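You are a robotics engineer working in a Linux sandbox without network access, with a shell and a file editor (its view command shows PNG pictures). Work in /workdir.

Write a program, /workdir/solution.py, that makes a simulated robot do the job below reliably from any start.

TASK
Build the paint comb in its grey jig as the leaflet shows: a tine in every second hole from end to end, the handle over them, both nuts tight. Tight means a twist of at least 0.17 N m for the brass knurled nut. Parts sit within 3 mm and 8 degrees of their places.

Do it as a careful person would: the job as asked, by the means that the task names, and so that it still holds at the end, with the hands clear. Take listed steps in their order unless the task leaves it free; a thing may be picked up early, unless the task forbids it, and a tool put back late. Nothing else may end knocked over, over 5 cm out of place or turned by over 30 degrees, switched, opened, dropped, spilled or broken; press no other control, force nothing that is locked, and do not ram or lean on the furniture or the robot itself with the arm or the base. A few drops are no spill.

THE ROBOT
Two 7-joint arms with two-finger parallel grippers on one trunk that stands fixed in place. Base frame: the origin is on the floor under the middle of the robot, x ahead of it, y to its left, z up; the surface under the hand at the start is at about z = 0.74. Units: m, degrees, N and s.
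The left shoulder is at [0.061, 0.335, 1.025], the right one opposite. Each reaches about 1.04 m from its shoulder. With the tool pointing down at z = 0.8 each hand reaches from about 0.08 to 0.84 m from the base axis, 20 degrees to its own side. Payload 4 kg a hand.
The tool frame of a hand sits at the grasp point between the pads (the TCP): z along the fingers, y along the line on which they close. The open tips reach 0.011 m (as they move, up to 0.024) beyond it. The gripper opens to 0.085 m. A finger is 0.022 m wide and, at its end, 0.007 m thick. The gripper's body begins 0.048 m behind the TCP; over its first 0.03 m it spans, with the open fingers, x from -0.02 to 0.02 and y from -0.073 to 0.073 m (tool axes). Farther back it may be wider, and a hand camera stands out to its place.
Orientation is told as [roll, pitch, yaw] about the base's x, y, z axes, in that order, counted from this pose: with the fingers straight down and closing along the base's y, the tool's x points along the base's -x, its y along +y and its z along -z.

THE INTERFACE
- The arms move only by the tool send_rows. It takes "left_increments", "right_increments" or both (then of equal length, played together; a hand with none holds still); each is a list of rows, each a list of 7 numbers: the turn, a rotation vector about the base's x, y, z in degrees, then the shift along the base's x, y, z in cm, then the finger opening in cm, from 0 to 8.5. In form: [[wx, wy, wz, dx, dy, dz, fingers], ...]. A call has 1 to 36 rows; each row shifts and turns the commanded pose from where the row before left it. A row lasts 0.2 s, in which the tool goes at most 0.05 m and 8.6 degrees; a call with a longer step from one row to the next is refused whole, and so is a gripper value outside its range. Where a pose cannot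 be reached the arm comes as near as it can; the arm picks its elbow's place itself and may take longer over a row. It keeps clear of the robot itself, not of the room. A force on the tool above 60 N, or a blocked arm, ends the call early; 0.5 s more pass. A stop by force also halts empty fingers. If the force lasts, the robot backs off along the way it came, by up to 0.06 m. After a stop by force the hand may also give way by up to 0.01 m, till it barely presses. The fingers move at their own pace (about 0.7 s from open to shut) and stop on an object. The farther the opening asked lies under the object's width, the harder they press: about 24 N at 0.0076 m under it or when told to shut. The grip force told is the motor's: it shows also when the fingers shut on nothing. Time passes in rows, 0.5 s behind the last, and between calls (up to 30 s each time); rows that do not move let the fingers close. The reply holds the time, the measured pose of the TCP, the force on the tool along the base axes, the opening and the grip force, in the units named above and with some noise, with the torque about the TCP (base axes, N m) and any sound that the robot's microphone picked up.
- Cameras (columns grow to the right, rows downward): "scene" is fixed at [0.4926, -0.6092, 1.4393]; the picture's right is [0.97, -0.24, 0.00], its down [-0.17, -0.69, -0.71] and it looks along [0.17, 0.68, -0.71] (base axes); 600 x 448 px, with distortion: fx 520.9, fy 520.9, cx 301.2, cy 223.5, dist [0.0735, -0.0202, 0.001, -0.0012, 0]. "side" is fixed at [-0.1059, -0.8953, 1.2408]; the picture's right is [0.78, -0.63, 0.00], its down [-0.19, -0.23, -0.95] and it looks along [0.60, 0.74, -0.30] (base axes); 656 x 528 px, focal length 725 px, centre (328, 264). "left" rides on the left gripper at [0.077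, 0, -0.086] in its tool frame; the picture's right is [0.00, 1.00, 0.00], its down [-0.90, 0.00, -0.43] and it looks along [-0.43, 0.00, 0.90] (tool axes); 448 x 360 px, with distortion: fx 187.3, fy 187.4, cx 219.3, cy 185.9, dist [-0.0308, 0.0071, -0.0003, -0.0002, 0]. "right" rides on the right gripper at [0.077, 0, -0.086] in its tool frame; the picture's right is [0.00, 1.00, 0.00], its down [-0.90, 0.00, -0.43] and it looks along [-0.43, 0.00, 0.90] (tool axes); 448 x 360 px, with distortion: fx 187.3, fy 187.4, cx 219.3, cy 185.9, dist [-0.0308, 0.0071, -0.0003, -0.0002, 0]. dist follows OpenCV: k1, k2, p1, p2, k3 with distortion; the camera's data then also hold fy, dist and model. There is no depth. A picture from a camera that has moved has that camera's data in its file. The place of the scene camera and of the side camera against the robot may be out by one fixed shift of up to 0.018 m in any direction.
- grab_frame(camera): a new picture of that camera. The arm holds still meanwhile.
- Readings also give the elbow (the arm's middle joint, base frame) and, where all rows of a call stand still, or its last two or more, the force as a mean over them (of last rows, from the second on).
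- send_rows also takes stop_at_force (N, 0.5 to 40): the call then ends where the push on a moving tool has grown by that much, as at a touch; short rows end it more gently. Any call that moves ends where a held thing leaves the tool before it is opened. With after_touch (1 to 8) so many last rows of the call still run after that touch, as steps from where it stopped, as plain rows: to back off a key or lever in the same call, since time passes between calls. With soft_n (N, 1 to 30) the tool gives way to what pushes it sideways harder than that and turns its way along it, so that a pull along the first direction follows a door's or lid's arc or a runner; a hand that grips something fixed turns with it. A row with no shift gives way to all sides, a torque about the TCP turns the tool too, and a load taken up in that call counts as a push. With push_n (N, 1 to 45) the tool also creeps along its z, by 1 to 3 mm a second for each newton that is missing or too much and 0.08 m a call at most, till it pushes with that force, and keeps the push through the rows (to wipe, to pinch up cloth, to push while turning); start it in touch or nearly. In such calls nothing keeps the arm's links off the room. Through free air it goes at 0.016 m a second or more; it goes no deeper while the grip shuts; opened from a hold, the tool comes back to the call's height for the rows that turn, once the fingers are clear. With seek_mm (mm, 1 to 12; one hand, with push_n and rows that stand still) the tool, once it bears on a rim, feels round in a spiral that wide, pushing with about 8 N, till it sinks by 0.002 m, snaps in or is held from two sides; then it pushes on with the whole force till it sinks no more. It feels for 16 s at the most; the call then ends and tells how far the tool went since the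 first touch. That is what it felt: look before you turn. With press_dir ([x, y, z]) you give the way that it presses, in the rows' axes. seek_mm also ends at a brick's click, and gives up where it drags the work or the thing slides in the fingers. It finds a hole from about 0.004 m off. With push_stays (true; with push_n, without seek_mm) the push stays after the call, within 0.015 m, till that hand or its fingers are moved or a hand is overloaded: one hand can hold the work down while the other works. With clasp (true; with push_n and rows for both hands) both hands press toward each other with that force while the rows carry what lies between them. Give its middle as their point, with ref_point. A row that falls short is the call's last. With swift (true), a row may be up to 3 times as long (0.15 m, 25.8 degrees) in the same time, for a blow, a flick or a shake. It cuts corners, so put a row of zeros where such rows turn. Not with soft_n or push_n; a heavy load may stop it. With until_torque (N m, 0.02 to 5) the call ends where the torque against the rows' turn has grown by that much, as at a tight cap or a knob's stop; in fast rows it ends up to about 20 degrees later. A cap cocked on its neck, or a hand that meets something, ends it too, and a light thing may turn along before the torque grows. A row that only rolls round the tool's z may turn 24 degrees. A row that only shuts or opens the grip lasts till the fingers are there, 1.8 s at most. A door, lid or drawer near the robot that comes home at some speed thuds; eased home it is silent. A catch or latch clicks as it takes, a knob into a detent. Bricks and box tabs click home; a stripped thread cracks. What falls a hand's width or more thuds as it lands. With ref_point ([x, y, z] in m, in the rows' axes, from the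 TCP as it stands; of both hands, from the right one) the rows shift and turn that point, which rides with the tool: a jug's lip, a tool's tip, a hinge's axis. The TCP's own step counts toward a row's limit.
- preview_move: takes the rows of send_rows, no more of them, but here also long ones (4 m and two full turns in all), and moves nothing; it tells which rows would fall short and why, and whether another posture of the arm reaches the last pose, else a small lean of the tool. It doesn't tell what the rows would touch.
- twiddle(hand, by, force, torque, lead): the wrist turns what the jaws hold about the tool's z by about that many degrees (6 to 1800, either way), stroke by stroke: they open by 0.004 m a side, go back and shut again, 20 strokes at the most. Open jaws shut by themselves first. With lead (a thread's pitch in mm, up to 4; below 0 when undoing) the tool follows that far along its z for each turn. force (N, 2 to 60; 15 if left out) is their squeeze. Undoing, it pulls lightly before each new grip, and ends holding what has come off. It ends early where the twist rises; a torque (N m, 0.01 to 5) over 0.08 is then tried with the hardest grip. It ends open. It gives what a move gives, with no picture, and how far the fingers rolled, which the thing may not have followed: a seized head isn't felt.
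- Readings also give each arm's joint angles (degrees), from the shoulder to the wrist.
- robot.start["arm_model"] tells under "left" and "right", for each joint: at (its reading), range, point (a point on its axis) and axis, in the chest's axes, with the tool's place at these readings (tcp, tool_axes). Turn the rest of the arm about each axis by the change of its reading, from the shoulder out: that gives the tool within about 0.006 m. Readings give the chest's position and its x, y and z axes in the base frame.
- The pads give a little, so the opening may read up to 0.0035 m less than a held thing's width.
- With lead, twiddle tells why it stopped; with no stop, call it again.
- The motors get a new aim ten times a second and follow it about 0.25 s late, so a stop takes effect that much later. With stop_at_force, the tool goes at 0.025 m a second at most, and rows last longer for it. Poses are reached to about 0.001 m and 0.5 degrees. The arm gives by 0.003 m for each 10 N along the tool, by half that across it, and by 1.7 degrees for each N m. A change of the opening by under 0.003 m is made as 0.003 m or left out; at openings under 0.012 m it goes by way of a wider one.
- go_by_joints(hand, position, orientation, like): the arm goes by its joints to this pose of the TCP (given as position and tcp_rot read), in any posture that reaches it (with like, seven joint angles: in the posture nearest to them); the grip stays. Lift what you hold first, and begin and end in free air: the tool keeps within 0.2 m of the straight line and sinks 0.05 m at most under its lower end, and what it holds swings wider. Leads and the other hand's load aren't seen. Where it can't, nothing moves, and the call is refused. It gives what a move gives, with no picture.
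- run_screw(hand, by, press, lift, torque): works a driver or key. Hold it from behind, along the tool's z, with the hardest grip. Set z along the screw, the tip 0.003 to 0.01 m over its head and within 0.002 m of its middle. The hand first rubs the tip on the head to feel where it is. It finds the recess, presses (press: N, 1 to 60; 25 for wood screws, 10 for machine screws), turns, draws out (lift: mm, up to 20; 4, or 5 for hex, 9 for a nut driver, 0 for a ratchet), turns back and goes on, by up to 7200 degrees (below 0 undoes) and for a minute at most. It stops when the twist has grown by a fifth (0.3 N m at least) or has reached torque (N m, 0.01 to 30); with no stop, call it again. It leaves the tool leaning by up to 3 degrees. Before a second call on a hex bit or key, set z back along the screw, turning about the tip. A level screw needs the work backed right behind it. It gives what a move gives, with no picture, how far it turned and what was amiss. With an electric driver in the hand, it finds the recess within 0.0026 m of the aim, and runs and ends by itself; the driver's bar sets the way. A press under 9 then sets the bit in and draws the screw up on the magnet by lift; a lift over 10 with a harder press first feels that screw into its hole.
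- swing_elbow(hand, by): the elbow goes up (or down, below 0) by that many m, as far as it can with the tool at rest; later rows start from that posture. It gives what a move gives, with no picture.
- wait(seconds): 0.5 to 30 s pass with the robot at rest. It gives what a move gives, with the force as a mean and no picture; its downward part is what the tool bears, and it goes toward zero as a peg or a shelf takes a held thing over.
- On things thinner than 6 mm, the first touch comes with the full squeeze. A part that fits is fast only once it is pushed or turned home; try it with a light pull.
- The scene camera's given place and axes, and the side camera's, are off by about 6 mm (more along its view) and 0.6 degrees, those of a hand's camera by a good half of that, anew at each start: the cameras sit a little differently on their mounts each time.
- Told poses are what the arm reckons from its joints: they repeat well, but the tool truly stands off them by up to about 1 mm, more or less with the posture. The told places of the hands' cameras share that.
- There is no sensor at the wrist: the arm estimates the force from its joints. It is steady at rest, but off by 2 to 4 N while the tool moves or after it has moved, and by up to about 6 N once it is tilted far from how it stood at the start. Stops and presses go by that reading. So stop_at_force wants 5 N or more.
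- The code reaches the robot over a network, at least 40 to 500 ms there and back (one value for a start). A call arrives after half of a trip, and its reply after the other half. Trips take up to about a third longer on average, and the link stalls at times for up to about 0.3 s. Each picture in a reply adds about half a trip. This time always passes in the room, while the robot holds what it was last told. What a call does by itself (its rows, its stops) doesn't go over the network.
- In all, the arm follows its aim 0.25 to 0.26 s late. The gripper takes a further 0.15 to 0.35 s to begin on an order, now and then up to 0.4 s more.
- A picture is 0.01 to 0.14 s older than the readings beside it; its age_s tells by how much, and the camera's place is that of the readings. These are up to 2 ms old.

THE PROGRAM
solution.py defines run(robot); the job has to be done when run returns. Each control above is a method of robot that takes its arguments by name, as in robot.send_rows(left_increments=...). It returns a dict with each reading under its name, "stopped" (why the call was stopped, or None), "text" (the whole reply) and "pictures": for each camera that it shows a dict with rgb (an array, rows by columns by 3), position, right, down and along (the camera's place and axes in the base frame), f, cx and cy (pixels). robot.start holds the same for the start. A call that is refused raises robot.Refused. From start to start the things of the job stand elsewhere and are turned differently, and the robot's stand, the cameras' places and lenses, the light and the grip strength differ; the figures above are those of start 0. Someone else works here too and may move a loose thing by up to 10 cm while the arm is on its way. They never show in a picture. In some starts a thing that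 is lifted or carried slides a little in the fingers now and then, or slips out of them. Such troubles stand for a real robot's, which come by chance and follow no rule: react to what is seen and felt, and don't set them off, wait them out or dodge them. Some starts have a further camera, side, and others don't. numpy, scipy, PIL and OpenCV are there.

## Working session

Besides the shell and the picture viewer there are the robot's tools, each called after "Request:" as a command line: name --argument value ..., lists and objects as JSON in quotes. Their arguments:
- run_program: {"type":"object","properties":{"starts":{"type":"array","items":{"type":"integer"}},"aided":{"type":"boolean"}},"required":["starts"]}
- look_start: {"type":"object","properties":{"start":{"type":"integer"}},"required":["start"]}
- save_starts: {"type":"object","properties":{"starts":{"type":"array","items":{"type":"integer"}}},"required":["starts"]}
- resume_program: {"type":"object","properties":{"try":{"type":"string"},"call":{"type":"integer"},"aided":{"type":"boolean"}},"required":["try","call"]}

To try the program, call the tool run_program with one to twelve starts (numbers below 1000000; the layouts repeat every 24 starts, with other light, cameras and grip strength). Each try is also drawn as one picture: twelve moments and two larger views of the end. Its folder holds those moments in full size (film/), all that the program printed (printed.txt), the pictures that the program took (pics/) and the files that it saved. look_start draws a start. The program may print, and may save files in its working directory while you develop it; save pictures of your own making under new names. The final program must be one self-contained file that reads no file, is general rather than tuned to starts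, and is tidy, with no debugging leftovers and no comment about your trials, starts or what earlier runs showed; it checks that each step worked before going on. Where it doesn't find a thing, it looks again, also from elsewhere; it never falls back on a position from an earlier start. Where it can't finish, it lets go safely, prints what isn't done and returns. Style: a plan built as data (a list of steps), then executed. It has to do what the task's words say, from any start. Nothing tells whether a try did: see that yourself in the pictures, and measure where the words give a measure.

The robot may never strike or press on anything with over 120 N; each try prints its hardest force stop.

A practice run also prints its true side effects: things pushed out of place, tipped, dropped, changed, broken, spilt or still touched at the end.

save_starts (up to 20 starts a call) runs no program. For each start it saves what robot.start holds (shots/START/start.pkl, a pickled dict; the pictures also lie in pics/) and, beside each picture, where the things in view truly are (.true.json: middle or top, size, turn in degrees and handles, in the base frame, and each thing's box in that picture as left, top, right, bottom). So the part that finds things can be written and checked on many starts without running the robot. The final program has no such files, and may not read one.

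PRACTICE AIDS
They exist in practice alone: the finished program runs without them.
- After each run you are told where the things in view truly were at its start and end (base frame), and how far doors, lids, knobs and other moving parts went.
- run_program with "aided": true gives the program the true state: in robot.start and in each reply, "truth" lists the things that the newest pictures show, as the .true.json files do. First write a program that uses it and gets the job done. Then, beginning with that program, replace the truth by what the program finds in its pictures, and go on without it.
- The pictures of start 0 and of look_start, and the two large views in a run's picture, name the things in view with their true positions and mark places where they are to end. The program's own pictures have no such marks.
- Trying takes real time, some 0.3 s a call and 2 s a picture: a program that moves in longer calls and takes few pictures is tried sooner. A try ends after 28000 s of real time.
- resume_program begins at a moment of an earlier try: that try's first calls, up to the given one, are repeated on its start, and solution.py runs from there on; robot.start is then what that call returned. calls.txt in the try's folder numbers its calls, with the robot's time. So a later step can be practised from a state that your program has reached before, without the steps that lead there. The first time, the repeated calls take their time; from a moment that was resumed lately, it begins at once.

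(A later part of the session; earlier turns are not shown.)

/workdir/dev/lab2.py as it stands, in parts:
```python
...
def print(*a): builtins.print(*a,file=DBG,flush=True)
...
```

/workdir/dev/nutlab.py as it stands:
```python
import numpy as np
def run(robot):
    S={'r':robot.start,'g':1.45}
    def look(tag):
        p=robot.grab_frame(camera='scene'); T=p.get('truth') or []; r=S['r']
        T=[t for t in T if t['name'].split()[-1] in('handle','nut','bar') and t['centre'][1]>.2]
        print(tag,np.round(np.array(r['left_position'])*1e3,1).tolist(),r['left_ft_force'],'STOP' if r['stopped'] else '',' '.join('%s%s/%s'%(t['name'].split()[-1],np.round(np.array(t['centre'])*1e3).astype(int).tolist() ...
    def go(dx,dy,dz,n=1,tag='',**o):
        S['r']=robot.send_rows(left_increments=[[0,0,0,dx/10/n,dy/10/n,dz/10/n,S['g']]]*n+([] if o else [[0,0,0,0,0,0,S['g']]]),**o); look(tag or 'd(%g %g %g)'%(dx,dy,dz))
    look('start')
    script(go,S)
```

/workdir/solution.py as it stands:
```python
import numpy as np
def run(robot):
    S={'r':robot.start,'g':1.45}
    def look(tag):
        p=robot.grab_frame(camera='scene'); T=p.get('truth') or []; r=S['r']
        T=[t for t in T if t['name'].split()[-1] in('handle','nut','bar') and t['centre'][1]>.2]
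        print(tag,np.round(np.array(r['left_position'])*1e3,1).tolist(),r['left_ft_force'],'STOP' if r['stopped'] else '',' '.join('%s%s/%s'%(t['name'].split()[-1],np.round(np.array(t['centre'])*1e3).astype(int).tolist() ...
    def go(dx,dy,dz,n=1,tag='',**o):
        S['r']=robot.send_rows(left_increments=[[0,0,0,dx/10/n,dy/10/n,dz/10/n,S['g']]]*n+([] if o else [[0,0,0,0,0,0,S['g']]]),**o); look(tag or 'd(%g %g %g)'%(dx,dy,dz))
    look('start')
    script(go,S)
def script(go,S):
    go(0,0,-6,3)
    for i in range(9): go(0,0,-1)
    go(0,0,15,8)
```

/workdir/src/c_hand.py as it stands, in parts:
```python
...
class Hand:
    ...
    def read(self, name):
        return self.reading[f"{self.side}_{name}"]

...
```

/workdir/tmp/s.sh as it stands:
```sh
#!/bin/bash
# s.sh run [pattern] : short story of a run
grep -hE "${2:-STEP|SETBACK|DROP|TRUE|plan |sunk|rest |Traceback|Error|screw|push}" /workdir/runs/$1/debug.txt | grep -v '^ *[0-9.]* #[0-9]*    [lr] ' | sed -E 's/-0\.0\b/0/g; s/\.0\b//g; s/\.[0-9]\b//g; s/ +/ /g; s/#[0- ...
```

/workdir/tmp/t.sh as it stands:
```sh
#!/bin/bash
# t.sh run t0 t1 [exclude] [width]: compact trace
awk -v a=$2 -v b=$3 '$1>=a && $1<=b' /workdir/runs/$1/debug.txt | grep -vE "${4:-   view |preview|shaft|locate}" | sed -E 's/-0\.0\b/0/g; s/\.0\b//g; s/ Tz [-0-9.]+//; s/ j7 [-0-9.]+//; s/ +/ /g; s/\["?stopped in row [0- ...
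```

Request:
resume_program --try "032_start497" --call 197 --aided true

```text
start 497: the program ran to its end; ended at 331 s after 23 calls; force stops 0; side effects: cb nut0 is still touched; picture: runs/034_start497/film.png
truly, at the start (base frame, m): grey comb jig middle [0.628, 0.25, 0.77], turned -90.0 degrees; drilled comb bar middle [0.563, 0.54, 0.772], turned 179.0 degrees; green-headed tine middle [0.552, -0.054, 0.78], turned -88.0 degrees; green-headed tine middle [0.602, -0.052, 0.78], turned -88.0 degrees; green-headed tine middle [0.652, -0.051, 0.78], turned -88.0 degrees; green-headed tine middle [0.702, -0.049, 0.78], turned -88.0 degrees; green-headed tine middle [0.752, -0.047, 0.78], turned -88.0 degrees; teal comb handle middle [0.593, 0.598, 0.771], turned 177.0 degrees; brass knurled nut middle [0.605, -0.142, 0.754], turned -88.0 degrees; brass knurled nut middle [0.705, -0.139, 0.754], turned -88.0 degrees; comb tine board middle [0.653, -0.096, 0.769], turned -88.0 degrees; comb leaflet middle [0.893, 0.259, 0.873], turned -92.0 degrees
truly, at the end (base frame, m): grey comb jig middle [0.628, 0.25, 0.77], turned -90.0 degrees; drilled comb bar middle [0.628, 0.252, 0.825], turned 90.0 degrees; green-headed tine middle [0.628, 0.217, 0.797], turned -78.0 degrees; green-headed tine middle [0.628, 0.288, 0.8], turned -44.0 degrees; green-headed tine middle [0.628, 0.322, 0.801], turned 16.0 degrees; green-headed tine middle [0.628, 0.253, 0.798], turned -87.0 degrees; green-headed tine middle [0.628, 0.183, 0.796], turned -47.0 degrees; teal comb handle middle [0.628, 0.25, 0.84], turned 90.0 degrees; brass knurled nut middle [0.628, 0.345, 0.851], turned -74.0 degrees; brass knurled nut middle [0.705, -0.139, 0.754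], turned -88.0 degrees; comb bar board middle [0.617, 0.567, 0.744], turned -88.0 degrees; comb leaflet middle [0.893, 0.259, 0.873], turned -92.0 degrees; comb tine board middle [0.653, -0.096, 0.769], turned -88.0 degrees
start [627.0, 345.0, 873.1] [-0.9, 0.5, -0.1]  bar[628, 250, 815]/0 handle[629, 250, 830]/0 nut[628, 345, 852]/0
d(0 0 -6) [626.7, 344.8, 867.0] [-0.1, 0.4, -1.0]  bar[628, 250, 815]/0 handle[629, 250, 830]/0 nut[628, 345, 846]/0
d(0 0 -1) [626.9, 344.6, 865.9] [0.3, 0.6, -1.7]  bar[628, 250, 815]/0 handle[629, 250, 830]/0 nut[628, 345, 845]/0
d(0 0 -1) [627.2, 344.8, 864.8] [1.5, 0.4, 0.0]  bar[628, 250, 815]/0 handle[629, 250, 830]/0 nut[628, 345, 844]/0
d(0 0 -1) [626.9, 344.6, 863.5] [0.8, 0.3, 0.2]  bar[628, 250, 815]/0 handle[629, 250, 830]/0 nut[628, 345, 842]/0
d(0 0 -1) [626.9, 344.6, 863.7] [0.7, 0.3, 0.2]  bar[628, 250, 815]/0 handle[629, 250, 830]/0 nut[628, 345, 842]/0
d(0 0 -1) [627.0, 344.7, 862.4] [-0.1, 1.2, 0.2]  bar[628, 250, 815]/0 handle[629, 250, 830]/0 nut[628, 345, 841]/0
d(0 0 -1) [626.9, 344.8, 861.4] [-0.1, 1.8, 0.5]  bar[628, 250, 815]/0 handle[629, 250, 830]/0 nut[628, 345, 840]/0
d(0 0 -1) [627.0, 344.9, 859.7] [-1.0, 2.2, -1.1]  bar[628, 251, 816]/0 handle[628, 250, 831]/0 nut[628, 345, 839]/0
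d(0 0 -1) [627.2, 344.9, 859.6] [-0.9, 2.1, -0.7]  bar[628, 251, 816]/0 handle[628, 250, 831]/0 nut[628, 345, 838]/0
d(0 0 -1) [627.2, 344.9, 859.6] [-1.6, 2.1, 2.1]  bar[628, 251, 815]/0 handle[628, 250, 830]/0 nut[628, 345, 838]/0
d(0 0 15) [627.2, 345.0, 872.7] [0.5, 0.6, -2.2]  bar[628, 252, 825]/2 handle[628, 250, 840]/2 nut[628, 345, 851]/2
```

```bash
cd /workdir; cat dev/nutlab.py > solution.py; cat >> solution.py <<'E'
def script(go,S):
    go(0,2,0)
    go(0,0,-10,5)
    S['g']=3.24
    go(0,0,0,3,'open')
    go(0,-2,0)
    go(0,0,-3,2)
    S['g']=1.45
    go(0,0,0,4,'shut')
    go(0,0,5,4)
E
```

```text
(no output)
```

Request:
resume_program --try "032_start497" --call 197 --aided true

```text
start 497: the program ran to its end; ended at 329 s after 15 calls; force stops 0; side effects: cb nut0 is still touched; picture: runs/035_start497/film.png
truly, at the start (base frame, m): grey comb jig middle [0.628, 0.25, 0.77], turned -90.0 degrees; drilled comb bar middle [0.563, 0.54, 0.772], turned 179.0 degrees; green-headed tine middle [0.552, -0.054, 0.78], turned -88.0 degrees; green-headed tine middle [0.602, -0.052, 0.78], turned -88.0 degrees; green-headed tine middle [0.652, -0.051, 0.78], turned -88.0 degrees; green-headed tine middle [0.702, -0.049, 0.78], turned -88.0 degrees; green-headed tine middle [0.752, -0.047, 0.78], turned -88.0 degrees; teal comb handle middle [0.593, 0.598, 0.771], turned 177.0 degrees; brass knurled nut middle [0.605, -0.142, 0.754], turned -88.0 degrees; brass knurled nut middle [0.705, -0.139, 0.754], turned -88.0 degrees; comb tine board middle [0.653, -0.096, 0.769], turned -88.0 degrees; comb leaflet middle [0.893, 0.259, 0.873], turned -92.0 degrees
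truly, at the end (base frame, m): grey comb jig middle [0.628, 0.25, 0.77], turned -90.0 degrees; drilled comb bar middle [0.628, 0.249, 0.815], turned 90.0 degrees; green-headed tine middle [0.629, 0.214, 0.789], turned -81.0 degrees; green-headed tine middle [0.628, 0.284, 0.789], turned -44.0 degrees; green-headed tine middle [0.628, 0.319, 0.789], turned 21.0 degrees; green-headed tine middle [0.628, 0.249, 0.789], turned -80.0 degrees; teal comb handle middle [0.629, 0.248, 0.83], turned 90.0 degrees; brass knurled nut middle [0.629, 0.349, 0.84], turned -60.0 degrees; brass knurled nut middle [0.705, -0.139, 0.754], turned -88.0 degrees; comb bar board middle [0.617, 0.567, 0.744], turned -88.0 degrees; comb leaflet middle [0.893, 0.259, 0.873], turned -92.0 degrees; comb tine board middle [0.653, -0.096, 0.769], turned -88.0 degrees
start [627.0, 345.0, 873.1] [-0.9, 0.5, -0.1]  bar[628, 250, 815]/0 handle[629, 250, 830]/0 nut[628, 345, 852]/0
d(0 2 0) [626.3, 346.6, 872.9] [-0.7, 1.1, -1.6]  bar[628, 250, 815]/0 handle[629, 250, 830]/0 nut[627, 347, 852]/0
d(0 0 -10) [627.3, 346.7, 865.7] [0.2, 0.2, 2.0]  bar[628, 250, 815]/0 handle[629, 250, 830]/0 nut[628, 347, 844]/0
open [627.2, 346.9, 862.9] [0.4, 0.8, 1.4]  bar[628, 250, 815]/0 handle[629, 250, 830]/0 nut[629, 358, 839]/90
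d(0 -2 0) [626.7, 344.6, 862.6] [-0.1, 0.0, 0.4]  bar[628, 250, 815]/0 handle[629, 250, 830]/0 nut[628, 355, 839]/90
d(0 0 -3) [627.0, 344.8, 860.4] [0.7, -0.3, 0.3]  bar[628, 250, 815]/0 handle[629, 250, 830]/0 nut[628, 355, 839]/90
shut [627.1, 348.9, 860.9] [-0.4, 5.3, 1.6]  bar[628, 249, 815]/0 handle[629, 248, 830]/0 nut[629, 351, 839]/87
d(0 0 5) [627.0, 345.8, 865.4] [0.4, 2.9, 1.9]  bar[628, 249, 815]/0 handle[629, 248, 830]/0 nut[629, 349, 840]/60
```

```bash
cd /workdir; cat dev/nutlab.py > solution.py; cat >> solution.py <<'E'
def script(go,S):
    go(0,1,0)
    go(0,0,-11,6)
    go(0,0,0)
    S['g']=3.24
    go(0,0,0,3,'open')
    go(0,-1.5,0)
    go(0,0,-2,2)
    S['g']=1.45
    go(0,0,0,4,'shut')
    go(0,0,5,4)
E
```

```text
(no output)
```

Request:
resume_program --try "032_start497" --call 197 --aided true

```text
start 497: the program ran to its end; ended at 330 s after 17 calls; force stops 0; side effects: cb nut0 is still touched; picture: runs/036_start497/film.png
truly, at the start (base frame, m): grey comb jig middle [0.628, 0.25, 0.77], turned -90.0 degrees; drilled comb bar middle [0.563, 0.54, 0.772], turned 179.0 degrees; green-headed tine middle [0.552, -0.054, 0.78], turned -88.0 degrees; green-headed tine middle [0.602, -0.052, 0.78], turned -88.0 degrees; green-headed tine middle [0.652, -0.051, 0.78], turned -88.0 degrees; green-headed tine middle [0.702, -0.049, 0.78], turned -88.0 degrees; green-headed tine middle [0.752, -0.047, 0.78], turned -88.0 degrees; teal comb handle middle [0.593, 0.598, 0.771], turned 177.0 degrees; brass knurled nut middle [0.605, -0.142, 0.754], turned -88.0 degrees; brass knurled nut middle [0.705, -0.139, 0.754], turned -88.0 degrees; comb tine board middle [0.653, -0.096, 0.769], turned -88.0 degrees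; comb leaflet middle [0.893, 0.259, 0.873], turned -92.0 degrees
truly, at the end (base frame, m): grey comb jig middle [0.628, 0.25, 0.77], turned -90.0 degrees; drilled comb bar middle [0.627, 0.25, 0.817], turned 90.0 degrees; green-headed tine middle [0.627, 0.216, 0.791], turned -46.0 degrees; green-headed tine middle [0.627, 0.285, 0.792], turned -9.0 degrees; green-headed tine middle [0.627, 0.321, 0.792], turned 14.0 degrees; green-headed tine middle [0.627, 0.251, 0.791], turned -101.0 degrees; teal comb handle middle [0.627, 0.25, 0.832], turned 90.0 degrees; brass knurled nut middle [0.627, 0.344, 0.842], turned -75.0 degrees; brass knurled nut middle [0.705, -0.139, 0.754], turned -88.0 degrees; comb bar board middle [0.617, 0.567, 0.744], turned -88.0 degrees; comb leaflet middle [0.893, 0.259, 0.873], turned -92.0 degrees; comb tine board middle [0.653, -0.096, 0.769], turned -88.0 degrees
start [627.0, 345.0, 873.1] [-0.9, 0.5, -0.1]  bar[628, 250, 815]/0 handle[629, 250, 830]/0 nut[628, 345, 852]/0
d(0 1 0) [626.6, 345.7, 872.9] [-1.1, 0.7, -0.7]  bar[628, 250, 815]/0 handle[629, 250, 830]/0 nut[627, 346, 852]/0
d(0 0 -11) [626.9, 346.0, 865.9] [-1.4, -0.1, 4.2]  bar[628, 250, 815]/0 handle[629, 250, 830]/0 nut[628, 346, 844]/0
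d(0 0 0) [627.0, 346.0, 865.9] [-1.2, -0.1, 4.2]  bar[628, 250, 815]/0 handle[629, 250, 830]/0 nut[628, 346, 844]/0
open [626.9, 346.1, 865.8] [1.1, -1.0, -0.7]  bar[628, 251, 815]/0 handle[628, 250, 830]/0 nut[627, 345, 838]/0
d(0 -1.5 0) [626.8, 344.6, 862.3] [0.4, 0.0, -0.4]  bar[628, 251, 815]/0 handle[628, 250, 830]/0 nut[627, 345, 838]/0
d(0 0 -2) [627.1, 344.9, 859.9] [0.4, 2.3, 0.7]  bar[628, 251, 815]/0 handle[628, 250, 830]/0 nut[627, 345, 838]/0
shut [627.1, 344.9, 860.0] [0.4, 2.3, 0.9]  bar[628, 251, 815]/0 handle[628, 250, 830]/0 nut[627, 345, 838]/0
d(0 0 5) [626.5, 344.2, 864.6] [0.5, -1.0, -1.9]  bar[627, 250, 817]/1 handle[627, 250, 832]/1 nut[627, 344, 842]/1
```

```bash
cd /workdir; cat dev/nutlab.py > solution.py; cat >> solution.py <<'E'
def script(go,S):
    go(0,0,-10,5)
    go(0,1.5,0)
    go(0,0,0)
    S['g']=3.24
    go(0,0,0,3,'open')
    go(0,-1.5,0)
    go(0,0,-3,2)
    S['g']=1.45
    go(0,0,0,4,'shut')
    go(0,0,5,4)
E
```

```text
(no output)
```

Request:
resume_program --try "032_start497" --call 197 --aided true

```text
start 497: the program ran to its end; ended at 329 s after 17 calls; force stops 0; side effects: cb nut0 is still touched; picture: runs/037_start497/film.png
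truly, at the start (base frame, m): grey comb jig middle [0.628, 0.25, 0.77], turned -90.0 degrees; drilled comb bar middle [0.563, 0.54, 0.772], turned 179.0 degrees; green-headed tine middle [0.552, -0.054, 0.78], turned -88.0 degrees; green-headed tine middle [0.602, -0.052, 0.78], turned -88.0 degrees; green-headed tine middle [0.652, -0.051, 0.78], turned -88.0 degrees; green-headed tine middle [0.702, -0.049, 0.78], turned -88.0 degrees; green-headed tine middle [0.752, -0.047, 0.78], turned -88.0 degrees; teal comb handle middle [0.593, 0.598, 0.771], turned 177.0 degrees; brass knurled nut middle [0.605, -0.142, 0.754], turned -88.0 degrees; brass knurled nut middle [0.705, -0.139, 0.754], turned -88.0 degrees; comb tine board middle [0.653, -0.096, 0.769], turned -88.0 degrees; comb leaflet middle [0.893, 0.259, 0.873], turned -92.0 degrees
truly, at the end (base frame, m): grey comb jig middle [0.628, 0.25, 0.77], turned -90.0 degrees; drilled comb bar middle [0.628, 0.251, 0.818], turned 90.0 degrees; green-headed tine middle [0.628, 0.216, 0.792], turned -55.0 degrees; green-headed tine middle [0.628, 0.286, 0.792], turned -136.0 degrees; green-headed tine middle [0.628, 0.321, 0.793], turned 16.0 degrees; green-headed tine middle [0.629, 0.251, 0.792], turned -76.0 degrees; teal comb handle middle [0.628, 0.25, 0.833], turned 90.0 degrees; brass knurled nut middle [0.628, 0.345, 0.842], turned -75.0 degrees; brass knurled nut middle [0.705, -0.139, 0.754], turned -88.0 degrees; comb bar board middle [0.617, 0.567, 0.744], turned -88.0 degrees; comb leaflet middle [0.893, 0.259, 0.873], turned -92.0 degrees; comb tine board middle [0.653, -0.096, 0.769], turned -88.0 degrees
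start [627.0, 345.0, 873.1] [-0.9, 0.5, -0.1]  bar[628, 250, 815]/0 handle[629, 250, 830]/0 nut[628, 345, 852]/0
d(0 0 -10) [626.8, 344.8, 863.0] [2.1, 0.9, -0.6]  bar[628, 250, 815]/0 handle[629, 250, 830]/0 nut[628, 345, 842]/0
d(0 1.5 0) [626.7, 345.4, 862.9] [1.6, -0.9, -0.2]  bar[628, 251, 815]/0 handle[628, 250, 830]/0 nut[627, 345, 842]/0
d(0 0 0) [626.7, 345.4, 862.9] [1.7, -1.5, -0.2]  bar[628, 251, 816]/0 handle[628, 250, 831]/0 nut[627, 345, 842]/0
open [627.0, 346.4, 863.0] [0.3, -0.1, -1.1]  bar[628, 251, 815]/0 handle[627, 250, 830]/0 nut[627, 345, 838]/0
d(0 -1.5 0) [627.3, 345.4, 863.0] [1.0, 0.0, -0.1]  bar[628, 251, 815]/0 handle[627, 250, 830]/0 nut[627, 345, 838]/0
d(0 0 -3) [626.6, 345.3, 860.2] [0.7, 0.9, 0.8]  bar[628, 251, 815]/0 handle[627, 250, 830]/0 nut[627, 345, 838]/0
shut [626.6, 345.1, 860.4] [0.5, 0.1, 1.3]  bar[628, 251, 815]/0 handle[627, 250, 830]/0 nut[627, 345, 838]/0
d(0 0 5) [627.1, 344.8, 864.2] [0.3, -0.5, -2.2]  bar[628, 251, 818]/0 handle[628, 250, 833]/0 nut[628, 345, 842]/0
```

```bash
cd /workdir; cat dev/nutlab.py > solution.py; cat >> solution.py <<'E'
def script(go,S):
    go(0,0,-10,5)
    go(0,-3,0)
    go(0,0,-6,4,stop_at_force=8)
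    go(0,0,0)
E
```

```text
(no output)
```

Request:
resume_program --try "032_start497" --call 197 --aided true

```text
start 497: the program ran to its end; ended at 322 s after 9 calls; force stops 0; side effects: cb nut0 is still touched; picture: runs/038_start497/film.png
truly, at the start (base frame, m): grey comb jig middle [0.628, 0.25, 0.77], turned -90.0 degrees; drilled comb bar middle [0.563, 0.54, 0.772], turned 179.0 degrees; green-headed tine middle [0.552, -0.054, 0.78], turned -88.0 degrees; green-headed tine middle [0.602, -0.052, 0.78], turned -88.0 degrees; green-headed tine middle [0.652, -0.051, 0.78], turned -88.0 degrees; green-headed tine middle [0.702, -0.049, 0.78], turned -88.0 degrees; green-headed tine middle [0.752, -0.047, 0.78], turned -88.0 degrees; teal comb handle middle [0.593, 0.598, 0.771], turned 177.0 degrees; brass knurled nut middle [0.605, -0.142, 0.754], turned -88.0 degrees; brass knurled nut middle [0.705, -0.139, 0.754], turned -88.0 degrees; comb tine board middle [0.653, -0.096, 0.769], turned -88.0 degrees; comb leaflet middle [0.893, 0.259, 0.873], turned -92.0 degrees
truly, at the end (base frame, m): grey comb jig middle [0.628, 0.25, 0.77], turned -90.0 degrees; drilled comb bar middle [0.628, 0.249, 0.815], turned 90.0 degrees; green-headed tine middle [0.629, 0.214, 0.789], turned -81.0 degrees; green-headed tine middle [0.629, 0.284, 0.789], turned -44.0 degrees; green-headed tine middle [0.629, 0.319, 0.789], turned 19.0 degrees; green-headed tine middle [0.629, 0.249, 0.789], turned -81.0 degrees; teal comb handle middle [0.629, 0.248, 0.83], turned 90.0 degrees; brass knurled nut middle [0.628, 0.343, 0.838], turned -74.0 degrees; brass knurled nut middle [0.705, -0.139, 0.754], turned -88.0 degrees;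 comb bar board middle [0.617, 0.567, 0.744], turned -88.0 degrees; comb leaflet middle [0.893, 0.259, 0.873], turned -92.0 degrees; comb tine board middle [0.653, -0.096, 0.769], turned -88.0 degrees
start [627.0, 345.0, 873.1] [-0.9, 0.5, -0.1]  bar[628, 250, 815]/0 handle[629, 250, 830]/0 nut[628, 345, 852]/0
d(0 0 -10) [626.8, 344.8, 863.0] [2.1, 0.9, -0.6]  bar[628, 250, 815]/0 handle[629, 250, 830]/0 nut[628, 345, 842]/0
d(0 -3 0) [626.6, 342.6, 863.2] [0.6, 3.6, -2.0]  bar[628, 249, 816]/0 handle[628, 249, 831]/0 nut[627, 343, 842]/0
d(0 0 -6) [627.6, 343.1, 859.6] [0.7, 3.1, 3.7]  bar[628, 249, 815]/0 handle[629, 248, 830]/0 nut[628, 343, 838]/0
d(0 0 0) [627.6, 343.1, 859.6] [0.7, 3.1, 3.6]  bar[628, 249, 815]/0 handle[629, 248, 830]/0 nut[628, 343, 838]/0
```

```bash
cd /workdir; cat dev/nutlab.py | sed "s/^    look('start')$//" > solution.py; cat >> solution.py <<'E'
def script(go,S):
    go(0,0,-21,11,stop_at_force=8)
    go(0,0,0)
E
```

```text
(no output)
```

Request:
resume_program --try "032_start497" --call 197 --aided true

```text
start 497: the program ran to its end; ended at 320 s after 4 calls; force stops 0; side effects: cb nut0 is still touched; picture: runs/039_start497/film.png
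truly, at the start (base frame, m): grey comb jig middle [0.628, 0.25, 0.77], turned -90.0 degrees; drilled comb bar middle [0.563, 0.54, 0.772], turned 179.0 degrees; green-headed tine middle [0.552, -0.054, 0.78], turned -88.0 degrees; green-headed tine middle [0.602, -0.052, 0.78], turned -88.0 degrees; green-headed tine middle [0.652, -0.051, 0.78], turned -88.0 degrees; green-headed tine middle [0.702, -0.049, 0.78], turned -88.0 degrees; green-headed tine middle [0.752, -0.047, 0.78], turned -88.0 degrees; teal comb handle middle [0.593, 0.598, 0.771], turned 177.0 degrees; brass knurled nut middle [0.605, -0.142, 0.754], turned -88.0 degrees; brass knurled nut middle [0.705, -0.139, 0.754], turned -88.0 degrees; comb tine board middle [0.653, -0.096, 0.769], turned -88.0 degrees; comb leaflet middle [0.893, 0.259, 0.873], turned -92.0 degrees
truly, at the end (base frame, m): grey comb jig middle [0.628, 0.25, 0.77], turned -90.0 degrees; drilled comb bar middle [0.625, 0.25, 0.82], turned 89.0 degrees; green-headed tine middle [0.625, 0.214, 0.796], turned -109.0 degrees; green-headed tine middle [0.627, 0.283, 0.793], turned -35.0 degrees; green-headed tine middle [0.627, 0.319, 0.791], turned -27.0 degrees; green-headed tine middle [0.626, 0.249, 0.794], turned -74.0 degrees; teal comb handle middle [0.628, 0.254, 0.853], turned 90.0 degrees; brass knurled nut middle [0.628, 0.345, 0.839], turned -75.0 degrees; brass knurled nut middle [0.705, -0.139, 0.754], turned -88.0 degrees; comb bar board middle [0.617, 0.567, 0.744], turned -88.0 degrees; comb leaflet middle [0.893, 0.259, 0.873], turned -92.0 degrees; comb tine board middle [0.653, -0.096, 0.769], turned -88.0 degrees
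d(0 0 -21) [627.3, 345.9, 860.1] [-0.6, 1.0, 0.3] STOP bar[626, 251, 820]/3 handle[628, 255, 853]/11 nut[628, 346, 839]/3
d(0 0 0) [626.9, 345.0, 860.0] [1.1, 1.4, 0.4]  bar[625, 250, 820]/3 handle[628, 254, 853]/11 nut[628, 345, 839]/3
```

```bash
cd /workdir; cat dev/nutlab.py | sed "s/^    look('start')$//" > solution.py; cat >> solution.py <<'E'
def script(go,S):
    go(0,0,-21*6/11,6,stop_at_force=8)
    for i in range(8): go(0,0,-1)
E
```

```text
(no output)
```

Request:
resume_program --try "032_start497" --call 197 --aided true

```text
start 497: the program ran to its end; ended at 327 s after 18 calls; force stops 0; side effects: cb nut0 is still touched; picture: runs/040_start497/film.png
truly, at the start (base frame, m): grey comb jig middle [0.628, 0.25, 0.77], turned -90.0 degrees; drilled comb bar middle [0.563, 0.54, 0.772], turned 179.0 degrees; green-headed tine middle [0.552, -0.054, 0.78], turned -88.0 degrees; green-headed tine middle [0.602, -0.052, 0.78], turned -88.0 degrees; green-headed tine middle [0.652, -0.051, 0.78], turned -88.0 degrees; green-headed tine middle [0.702, -0.049, 0.78], turned -88.0 degrees; green-headed tine middle [0.752, -0.047, 0.78], turned -88.0 degrees; teal comb handle middle [0.593, 0.598, 0.771], turned 177.0 degrees; brass knurled nut middle [0.605, -0.142, 0.754], turned -88.0 degrees; brass knurled nut middle [0.705, -0.139, 0.754], turned -88.0 degrees; comb tine board middle [0.653, -0.096, 0.769], turned -88.0 degrees; comb leaflet middle [0.893, 0.259, 0.873], turned -92.0 degrees
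truly, at the end (base frame, m): grey comb jig middle [0.628, 0.25, 0.77], turned -90.0 degrees; drilled comb bar middle [0.628, 0.251, 0.815], turned 90.0 degrees; green-headed tine middle [0.629, 0.216, 0.789], turned -80.0 degrees; green-headed tine middle [0.628, 0.286, 0.789], turned -43.0 degrees; green-headed tine middle [0.628, 0.321, 0.789], turned 22.0 degrees; green-headed tine middle [0.628, 0.251, 0.789], turned -79.0 degrees; teal comb handle middle [0.628, 0.25, 0.83], turned 90.0 degrees; brass knurled nut middle [0.628, 0.345, 0.838], turned -74.0 degrees; brass knurled nut middle [0.705, -0.139, 0.754], turned -88.0 degrees; comb bar board middle [0.617, 0.567, 0.744], turned -88.0 degrees; comb leaflet middle [0.893, 0.259, 0.873], turned -92.0 degrees; comb tine board middle [0.653, -0.096, 0.769], turned -88.0 degrees
d(0 0 -11.4545) [626.7, 344.9, 861.7] [0.5, 1.4, -0.2]  bar[628, 251, 815]/0 handle[628, 250, 830]/0 nut[628, 345, 840]/0
d(0 0 -1) [627.1, 344.6, 860.7] [0.7, 1.1, 0.5]  bar[628, 251, 815]/0 handle[628, 250, 830]/0 nut[628, 345, 839]/0
d(0 0 -1) [627.3, 344.9, 859.7] [0.2, 1.3, 0.2]  bar[628, 251, 815]/0 handle[628, 250, 830]/0 nut[628, 345, 838]/0
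d(0 0 -1) [627.3, 344.9, 859.7] [-0.3, 1.3, 2.7]  bar[628, 251, 815]/0 handle[628, 250, 830]/0 nut[628, 345, 838]/0
d(0 0 -1) [627.3, 344.9, 859.7] [-0.8, 1.3, 4.5]  bar[628, 251, 815]/0 handle[628, 250, 830]/0 nut[628, 345, 838]/0
d(0 0 -1) [627.3, 344.9, 859.7] [-1.2, 1.2, 6.1]  bar[628, 251, 815]/0 handle[628, 250, 830]/0 nut[628, 345, 838]/0
d(0 0 -1) [627.4, 344.9, 859.7] [-1.7, 1.3, 7.5]  bar[628, 251, 815]/0 handle[628, 250, 830]/0 nut[628, 345, 838]/0
d(0 0 -1) [627.5, 344.9, 859.6] [-2.1, 1.1, 9.0]  bar[628, 251, 815]/0 handle[628, 250, 830]/0 nut[628, 345, 838]/0
d(0 0 -1) [627.7, 345.0, 859.6] [-2.8, 1.2, 10.6]  bar[628, 251, 815]/0 handle[628, 250, 830]/0 nut[628, 345, 838]/0
```

```bash
cd /workdir; cat dev/nutlab.py | sed "s/^    look('start')$//" > solution.py; cat >> solution.py <<'E'
def script(go,S):
    go(0,0,-21*7/11,7,stop_at_force=8)
    for i in range(2): go(0,0,-1)
E
```

```text
(no output)
```

Request:
resume_program --try "032_start497" --call 197 --aided true

```text
start 497: the program ran to its end; ended at 321 s after 6 calls; force stops 0; side effects: cb nut0 is still touched; picture: runs/041_start497/film.png
truly, at the start (base frame, m): grey comb jig middle [0.628, 0.25, 0.77], turned -90.0 degrees; drilled comb bar middle [0.563, 0.54, 0.772], turned 179.0 degrees; green-headed tine middle [0.552, -0.054, 0.78], turned -88.0 degrees; green-headed tine middle [0.602, -0.052, 0.78], turned -88.0 degrees; green-headed tine middle [0.652, -0.051, 0.78], turned -88.0 degrees; green-headed tine middle [0.702, -0.049, 0.78], turned -88.0 degrees; green-headed tine middle [0.752, -0.047, 0.78], turned -88.0 degrees; teal comb handle middle [0.593, 0.598, 0.771], turned 177.0 degrees; brass knurled nut middle [0.605, -0.142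, 0.754], turned -88.0 degrees; brass knurled nut middle [0.705, -0.139, 0.754], turned -88.0 degrees; comb tine board middle [0.653, -0.096, 0.769], turned -88.0 degrees; comb leaflet middle [0.893, 0.259, 0.873], turned -92.0 degrees
truly, at the end (base frame, m): grey comb jig middle [0.628, 0.25, 0.77], turned -90.0 degrees; drilled comb bar middle [0.625, 0.25, 0.82], turned 88.0 degrees; green-headed tine middle [0.623, 0.214, 0.796], turned -108.0 degrees; green-headed tine middle [0.626, 0.283, 0.793], turned -36.0 degrees; green-headed tine middle [0.627, 0.318, 0.791], turned -3.0 degrees; green-headed tine middle [0.625, 0.249, 0.794], turned -77.0 degrees; teal comb handle middle [0.627, 0.254, 0.853], turned 90.0 degrees; brass knurled nut middle [0.628, 0.345, 0.839], turned -75.0 degrees; brass knurled nut middle [0.705, -0.139, 0.754], turned -88.0 degrees; comb bar board middle [0.617, 0.567, 0.744], turned -88.0 degrees; comb leaflet middle [0.893, 0.259, 0.873], turned -92.0 degrees; comb tine board middle [0.653, -0.096, 0.769], turned -88.0 degrees
d(0 0 -13.3636) [627.1, 345.4, 860.2] [-0.4, 0.9, -0.5]  bar[625, 250, 820]/3 handle[627, 254, 852]/11 nut[628, 345, 839]/3
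d(0 0 -1) [627.1, 345.1, 860.1] [-0.7, 0.3, 2.1]  bar[625, 250, 820]/3 handle[627, 254, 853]/11 nut[628, 345, 839]/3
d(0 0 -1) [627.1, 345.1, 860.1] [-1.1, 0.3, 4.0]  bar[625, 250, 820]/3 handle[627, 254, 853]/11 nut[628, 345, 839]/3
```

```bash
cd /workdir; cat > dev/nutlab2.py <<'E'
import numpy as np
def run(robot):
    S={'r':robot.start,'g':1.45,'aim':np.array([627,345,873.])}; rg=np.random.default_rng(SEED)
    pos=lambda: np.array(S['r']['left_position'])*1e3
    def truth():
        T=robot.grab_frame(camera='scene').get('truth') or []
        d={t['name'].split()[-1]:t for t in T if t['centre'][1]>.15 and 'board' not in t['name']}
        d['yaws']={round((t['centre'][1]-.25)/.035):t['yaw'] for t in T if t['name'].endswith('tine')}
        return d
    def go(to,pace=4,turn=0,still=1,**o):
        d=np.array(to,float)-S['aim']; n=max(int(np.ceil(max(np.linalg.norm(d)/pace,abs(turn)/8))),1)
        if turn: o['ref_point']=[.001,0,-.0215]
        S['r']=robot.send_rows(left_increments=[[0,0,turn/n,*(d/10/n),S['g']]]*n+[[0,0,0,0,0,0,S['g']]]*(0 if 'stop_at_force' in o else still),**o)
        S['aim']=pos() if S['r']['stopped'] else np.array(to,float); return S['r']['stopped']
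    T0=truth()
    for k in range(N):
        c=np.array(T0['bar']['centre'][:2])*1e3+(-1,94)
        p=np.round(c+rg.uniform(-1,1,2)*(0.8,0.8)+(0,.5),1); go((*p,873),still=2)
        if METHOD=='C': go((*p,852),2,stop_at_force=8)
        elif METHOD=='P':
            go((*p,862),2,stop_at_force=8)
            if pos()[2]<864: go((*p,852),1,stop_at_force=8)
        else:
            go((*p,862.5),2,stop_at_force=8)
            if pos()[2]<864.5: S['g']=3.24; go(S['aim'],still=2)
        at=pos(); T=truth()
        dy=[abs((T['yaws'][i]-T0['yaws'][i]+180)%360-180) for i in T['yaws'] if i in T0['yaws']]
        line='%d off %s z %.1f nut %s/%s bar %s handle %s spin %s'%(k,np.round(at[:2]-c,1),at[2],round(T['nut']['centre'][2]*1e3),T['nut']['tilt'],T['bar']['tilt'],T['handle']['tilt'],round(max(dy,default=-1)))
        if at[2]<864.5:
            if METHOD=='R':
                q=np.array(T['nut']['centre'][:2])*1e3+(-1,0); go((*q,860)); S['g']=1.45; go(S['aim'],still=3); p=q
            go((*p,860.3)); go((*p,861.5),turn=60); go((*p,873),3); go(S['aim'],turn=-60)
        else: go((*p,873))
        T0=truth(); print(line,'| after',round(T0['bar']['centre'][2]*1e3),T0['handle']['tilt'],T0['nut']['tilt'])
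        if T0['bar']['centre'][2]>.818 or T0['nut']['tilt']>8: print('stuck'); break
E
(cat dev/nutlab2.py; echo "SEED=1;N=20;METHOD='C'") > solution.py
```

```text
(no output)
```

Request:
resume_program --try "032_start497" --call 197 --aided true

```text
start 497: the program ran to its end; ended at 328 s after 9 calls; force stops 0; side effects: cb nut0 is still touched; picture: runs/042_start497/film.png
truly, at the start (base frame, m): grey comb jig middle [0.628, 0.25, 0.77], turned -90.0 degrees; drilled comb bar middle [0.563, 0.54, 0.772], turned 179.0 degrees; green-headed tine middle [0.552, -0.054, 0.78], turned -88.0 degrees; green-headed tine middle [0.602, -0.052, 0.78], turned -88.0 degrees; green-headed tine middle [0.652, -0.051, 0.78], turned -88.0 degrees; green-headed tine middle [0.702, -0.049, 0.78], turned -88.0 degrees; green-headed tine middle [0.752, -0.047, 0.78], turned -88.0 degrees; teal comb handle middle [0.593, 0.598, 0.771], turned 177.0 degrees; brass knurled nut middle [0.605, -0.142, 0.754], turned -88.0 degrees; brass knurled nut middle [0.705, -0.139, 0.754], turned -88.0 degrees; comb tine board middle [0.653, -0.096, 0.769], turned -88.0 degrees; comb leaflet middle [0.893, 0.259, 0.873], turned -92.0 degrees
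truly, at the end (base frame, m): grey comb jig middle [0.628, 0.25, 0.77], turned -90.0 degrees; drilled comb bar middle [0.628, 0.253, 0.822], turned 89.0 degrees; green-headed tine middle [0.631, 0.219, 0.795], turned -81.0 degrees; green-headed tine middle [0.633, 0.289, 0.798], turned -46.0 degrees; green-headed tine middle [0.633, 0.324, 0.8], turned 39.0 degrees; green-headed tine middle [0.632, 0.254, 0.796], turned -78.0 degrees; teal comb handle middle [0.625, 0.253, 0.837], turned 88.0 degrees; brass knurled nut middle [0.627, 0.346, 0.849], turned -133.0 degrees; brass knurled nut middle [0.705, -0.139, 0.754], turned -88.0 degrees; comb bar board middle [0.617, 0.567, 0.744], turned -88.0 degrees; comb leaflet middle [0.893, 0.259, 0.873], turned -92.0 degrees; comb tine board middle [0.653, -0.096, 0.769], turned -88.0 degrees
0 off [0.3 1. ] z 859.7 nut 838/0 bar 0 handle 0 spin 5 | after 822 8 8
stuck
```

```bash
cd /workdir; sed -i "s/go((\*p,860.3)); go((\*p,861.5),turn=60); go((\*p,873),3); go(S\['aim'\],turn=-60)/go((*p,860.3)); go((*p,861),turn=60); go((*p,866),turn=90); go((*p,873),3); go(S['aim'],turn=-150)/" dev/nutlab2.py; (cat dev/nutlab2.py; echo "SEED=1;N=20;METHOD='C'") > solution.py; python - <<'E'
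import re
print(open('/workdir/runs/032_start497/debug.txt').read().split('#197')[1][:200])
E
```

```text
    l 3 (626.9 344.7 872.9|-179.9 -4.1 0.0) e[-0.1 -0.3 -0.1 0.1 0.4 0.0] F [-0.91, 0.58, 0.03] Tz 0.05 w 0.0244 20.4 j7 9.6   
 316.2 
```

Request:
resume_program --try "032_start497" --call 197 --aided true

```text
start 497: the program ran to its end; ended at 333 s after 10 calls; force stops 0; side effects: cb nut0 is still touched; picture: runs/043_start497/film.png
truly, at the start (base frame, m): grey comb jig middle [0.628, 0.25, 0.77], turned -90.0 degrees; drilled comb bar middle [0.563, 0.54, 0.772], turned 179.0 degrees; green-headed tine middle [0.552, -0.054, 0.78], turned -88.0 degrees; green-headed tine middle [0.602, -0.052, 0.78], turned -88.0 degrees; green-headed tine middle [0.652, -0.051, 0.78], turned -88.0 degrees; green-headed tine middle [0.702, -0.049, 0.78], turned -88.0 degrees; green-headed tine middle [0.752, -0.047, 0.78], turned -88.0 degrees; teal comb handle middle [0.593, 0.598, 0.771], turned 177.0 degrees; brass knurled nut middle [0.605, -0.142, 0.754], turned -88.0 degrees; brass knurled nut middle [0.705, -0.139, 0.754], turned -88.0 degrees; comb tine board middle [0.653, -0.096, 0.769], turned -88.0 degrees; comb leaflet middle [0.893, 0.259, 0.873], turned -92.0 degrees
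truly, at the end (base frame, m): grey comb jig middle [0.628, 0.25, 0.77], turned -90.0 degrees; drilled comb bar middle [0.63, 0.251, 0.821], turned 88.0 degrees; green-headed tine middle [0.631, 0.217, 0.793], turned -80.0 degrees; green-headed tine middle [0.633, 0.287, 0.796], turned -48.0 degrees; green-headed tine middle [0.634, 0.322, 0.798], turned 23.0 degrees; green-headed tine middle [0.632, 0.252, 0.795], turned -59.0 degrees; teal comb handle middle [0.629, 0.25, 0.836], turned 88.0 degrees; brass knurled nut middle [0.631, 0.344, 0.847], turned 136.0 degrees; brass knurled nut middle [0.705, -0.139, 0.754], turned -88.0 degrees; comb bar board middle [0.617, 0.567, 0.744], turned -88.0 degrees; comb leaflet middle [0.893, 0.259, 0.873], turned -92.0 degrees; comb tine board middle [0.653, -0.096, 0.769], turned -88.0 degrees
0 off [0.3 1. ] z 859.7 nut 838/0 bar 0 handle 0 spin 5 | after 821 5 5
stuck
```

```bash
cd /workdir; tmp/s.sh 032_start503 "STEP|SETBACK|plan |sunk|rest |sits|stud |held|aim|stock" | sed -n '/STEP 10/,/STEP 11/p'; t=$(grep "arm was stopped" runs/032_start503/debug.txt | head -1 | awk '{print int($1)}'); tmp/t.sh 032_start503 $((t-12)) $((t+8)) "preview|shaft|locate|view" 220
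```

```text
 335 STEP 10 set the first nut on its stud
 335 plan nut (677 -226 749|0 0 0) 33 (left, (674 -224 777|135 -25 0))
 347 !! the left arm was stopped: stopped in row 1 (left hand): the held thing left the tool; the commanded pose is now the measured one
 347 plan nut (776 -229 749|0 0 0) 52 (right, (770 -230 777|-165 -35 0))
 368 held nut (0 0 -1|0 0 0) 1 abs (12 0 -27|0 34 0)
 368 stud (728 243 827|-90 0 0) 1 (-0 -1 0|0 0 0)
 370 aim nut 0 off (-0 0 13|0 -0 0)
 372 sunk nut -0
 392 sits nut (-0 0 -0|0 0 0) 0.42
 392 !! the nut is not seen in its seat
 412 stock nut [(729 243 832|0 0 0)] 
 427 stock nut [(729 243 833|0 0 0)] 
 442 stock nut [(676 -226 749|0 0 0), (729 243 833|0 0 0)] 
 442 STEP 11 tighten the first nut
 335.5 #203 l 24 (717.1 100.2 890.5|119.7 0.1 -0.2) e[0.1 -0.8 0.5 0.2 0.1 -0.2] F [0 0 -2] w 0.0847 0 
 335.5 #204 sits handle (1.2 -0.8 -0.3|-0.1 -0.1 0) 0.95
 335.5 #204 STEP 10 set the first nut on its stud
 335.5 #204 plan nut (677.1 -226.9 749|0 0 0) 33.3 (left, (674.7 -224.6 777.8|135 -25 0), (0, 0, 0.0055))
 339.1 #205 l 13 (646.5 -198 861.8|135.3 -24.7 0.1) e[-0.5 -1 0.8 0.3 0.3 0.1] F [1 0 -0] w 0.038 0.1 
 339.1 #206 sighted nut (676.4 -226.5 749|135 0 0) 0.92 off (0.7 0.1 0.3|0 0 0)
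 340.6 #207 l 4 (663.7 -215 809.3|135.3 -24.7 0.1) e[-0.3 -1 0.3 0.3 0.3 0.1] F [-0 1 -1] w 0.038 0.1 
 341.8 #208 l 3 (663.7 -213.7 810.2|135.3 -24.7 0.1) e[-0.3 0.3 1.2 0.3 0.3 0.1] F [0 1 -0] w 0.038 0.1 
 344.2 #209 l 9 (673.2 -224 779.5|135.3 -24.7 0.1) e[-0.8 0 1.5 0.3 0.3 0.1] F [-0 1 -0] w 0.038 0 6 
 344.2 #210 sighted nut (676 -225.5 749|135 0 0) 0.96 off (0.9 -0.4 0.4|0 0 0)
 345.7 #211 l 1 (673.2 -223.8 779.7|135.3 -24.7 0.1) e[-0.8 0.2 1.7 0.3 0.3 0.1] F [-0 1 -0] w 0.0243 35.8 
 346.9 #212 l 3 (673.4 -222.9 813.7|135.3 -24.7 0.1) e[-0.6 1.1 0.7 0.3 0.3 0.1] F [0.1, 1, -2.4] w 0.0179 2.1 
 346.9 #212 SETBACK set the first nut on its stud the nut slipped out of the fingers
 347.3 #213 l 5 (673.5 -223.4 815.1|135.3 -24.7 0.1) e[18.5 -17.4 -53.9 -0.2 -0.2 0.1] F [-0 1 -2] w 0.0148 0 [stopped in row 1 (left hand): the held thing left the tool; the commanded pose is now the measured one]
 347.3 #213 SETBACK set the first nut on its stud the left arm was stopped: stopped in row 1 (left hand): the held thing left the tool; the commanded pose is now the measured one
 347.3 #213 plan nut (776.7 -229.1 749|0 0 0) 52.2 (right, (770.6 -230.8 777.3|-165 -35 0), (0, 0, 0.0055))
 349.1 #214 l 5 (655.6 -205.3 870.6|135.3 -24.7 0.1) e[0.6 0.7 0.6 -0.2 -0.2 0.1] F [0 -0 -2] w 0.0148 0 
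 354.2 #215 l 23 (409.9 479.5 1020|-160.3 -0.3 0.4) e[-0.1 -0.5 0 -0.3 -0.3 0.4] F [-0 0 -1] w 0.0148 0.1 
```

```bash
cd /workdir; tmp/s.sh 032_start487 "STEP|SETBACK|plan |sunk|rest |unwound" | sed -n '/STEP 8/,/STEP 9/p'; t=$(grep "passed its limit" runs/032_start487/debug.txt | head -1 | awk '{print int($1)}'); tmp/t.sh 032_start487 $((t-12)) $((t+4)) "preview|shaft|locate|view" 220
```

```text
 218 STEP 8 put a tine into hole 9
 218 plan tine (818 -180 799|0 0 0) 22 (right, (816 -181 827|-165 -15 0))
 248 plan tine (711 -83 746|-26 84 0) relay 3 (right, (706 -81 767|154 0 0))
 266 !! the fingers did not shut on the tine
 282 plan tine (710 -86 746|-23 84 0) relay 9 (right, (705 -84 767|-23 0 0))
 297 !! the fingers did not shut on the tine
 310 plan tine (713 -83 746|-24 84 0) relay 32 (right, (703 -78 770|155 -30 0))
 328 !! the fingers did not shut on the tine
 345 plan tine (719 -86 746|-20 84 0) relay 33 (right, (714 -84 767|159 0 0))
 360 !! the right arm was stopped: stopped in row 1 (right hand): the force on the tool passed its limit at 60 N (the readings are from after the stop
 377 plan tine (721 -87 746|-23 84 0) relay 33 (right, (716 -85 767|157 0 0))
 397 !! the right arm fell short
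 414 plan tine (721 -87 746|-24 84 0) relay 33 (right, (716 -85 767|156 0 0))
 435 !! the fingers did not shut on the tine
 479 plan tine (727 -79 746|-32 84 0) relay 47 (right, (720 -75 768|-32 5 0))
 494 rest (400 108 746|-90 84 0) (400 115 768|-90 5 0)
 501 !! the tine was laid down for a better grip
 527 plan tine (400 107 746|-87 84 0) 67 (left, (399 123 767|92 -50 0))
 564 sunk tine 35
 571 sunk tine 0
 583 STEP 9 set the handle over the tines
 353 #194 r 27 (715 -85.2 869.6|159.3 0.1 0) e[0 -0.2 -0.4 -0.2 0.1 0] F [0 0 -0] w 0.0275 0.1 
 353 #195 sighted tine (719 -87.3 746.3|159.5 -84.5 0) 0.59 off (0.4 1 0|0 0 0)
 355 #196 r 4 (714.7 -85.3 802.3|159.3 0.1 0) e[0.7 -0.3 -0.7 -0.2 0.1 0] F [0 0 -1] w 0.0275 0 
 357.7 #197 r 9 (714.4 -85.5 772.4|159.3 0.1 0.1) e[0.4 -0.5 4.4 -0.2 0.1 0.1] F [-0 0 1] w 0.0275 0.3 6 STOP
 358.9 #198 r 2 (714.6 -85.1 772.3|159.2 0 0.1) e[0.6 -0.1 4.3 -0.3 0 0.1] F [-0 -0 5] w 0.0279 1.1 6 
 358.9 #199 sighted tine (719.2 -86.6 746.3|159.5 -84.5 0) 0.84 off (0.1 -0.8 0|0 0 0)
 360.7 #200 r 1 (714.7 -86.5 775|159.2 -0.3 0.5) e[0.7 -1.5 7 -0.3 -0.3 0.5] F [-1 -1 6] w 0.0099 0.9 [stops so far: 1, the hardest at 60 N, stopped in row 1 (right hand): the force on the tool passed its limit at 60 N (
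 360.7 #200 SETBACK put a tine into hole 9 the right arm was stopped: stopped in row 1 (right hand): the force on the tool passed its limit at 60 N (the readings are from after the stop); the commanded pose is now the me
 362.4 #201 r 5 (713.8 -86.5 833.4|159.2 -0.1 0.5) e[-1.2 -1.5 -1.6 0.2 0.4 0] F [1, -1, -0.1] w 0.0035 0 [stops so far: 1, the hardest at 60 N]
```

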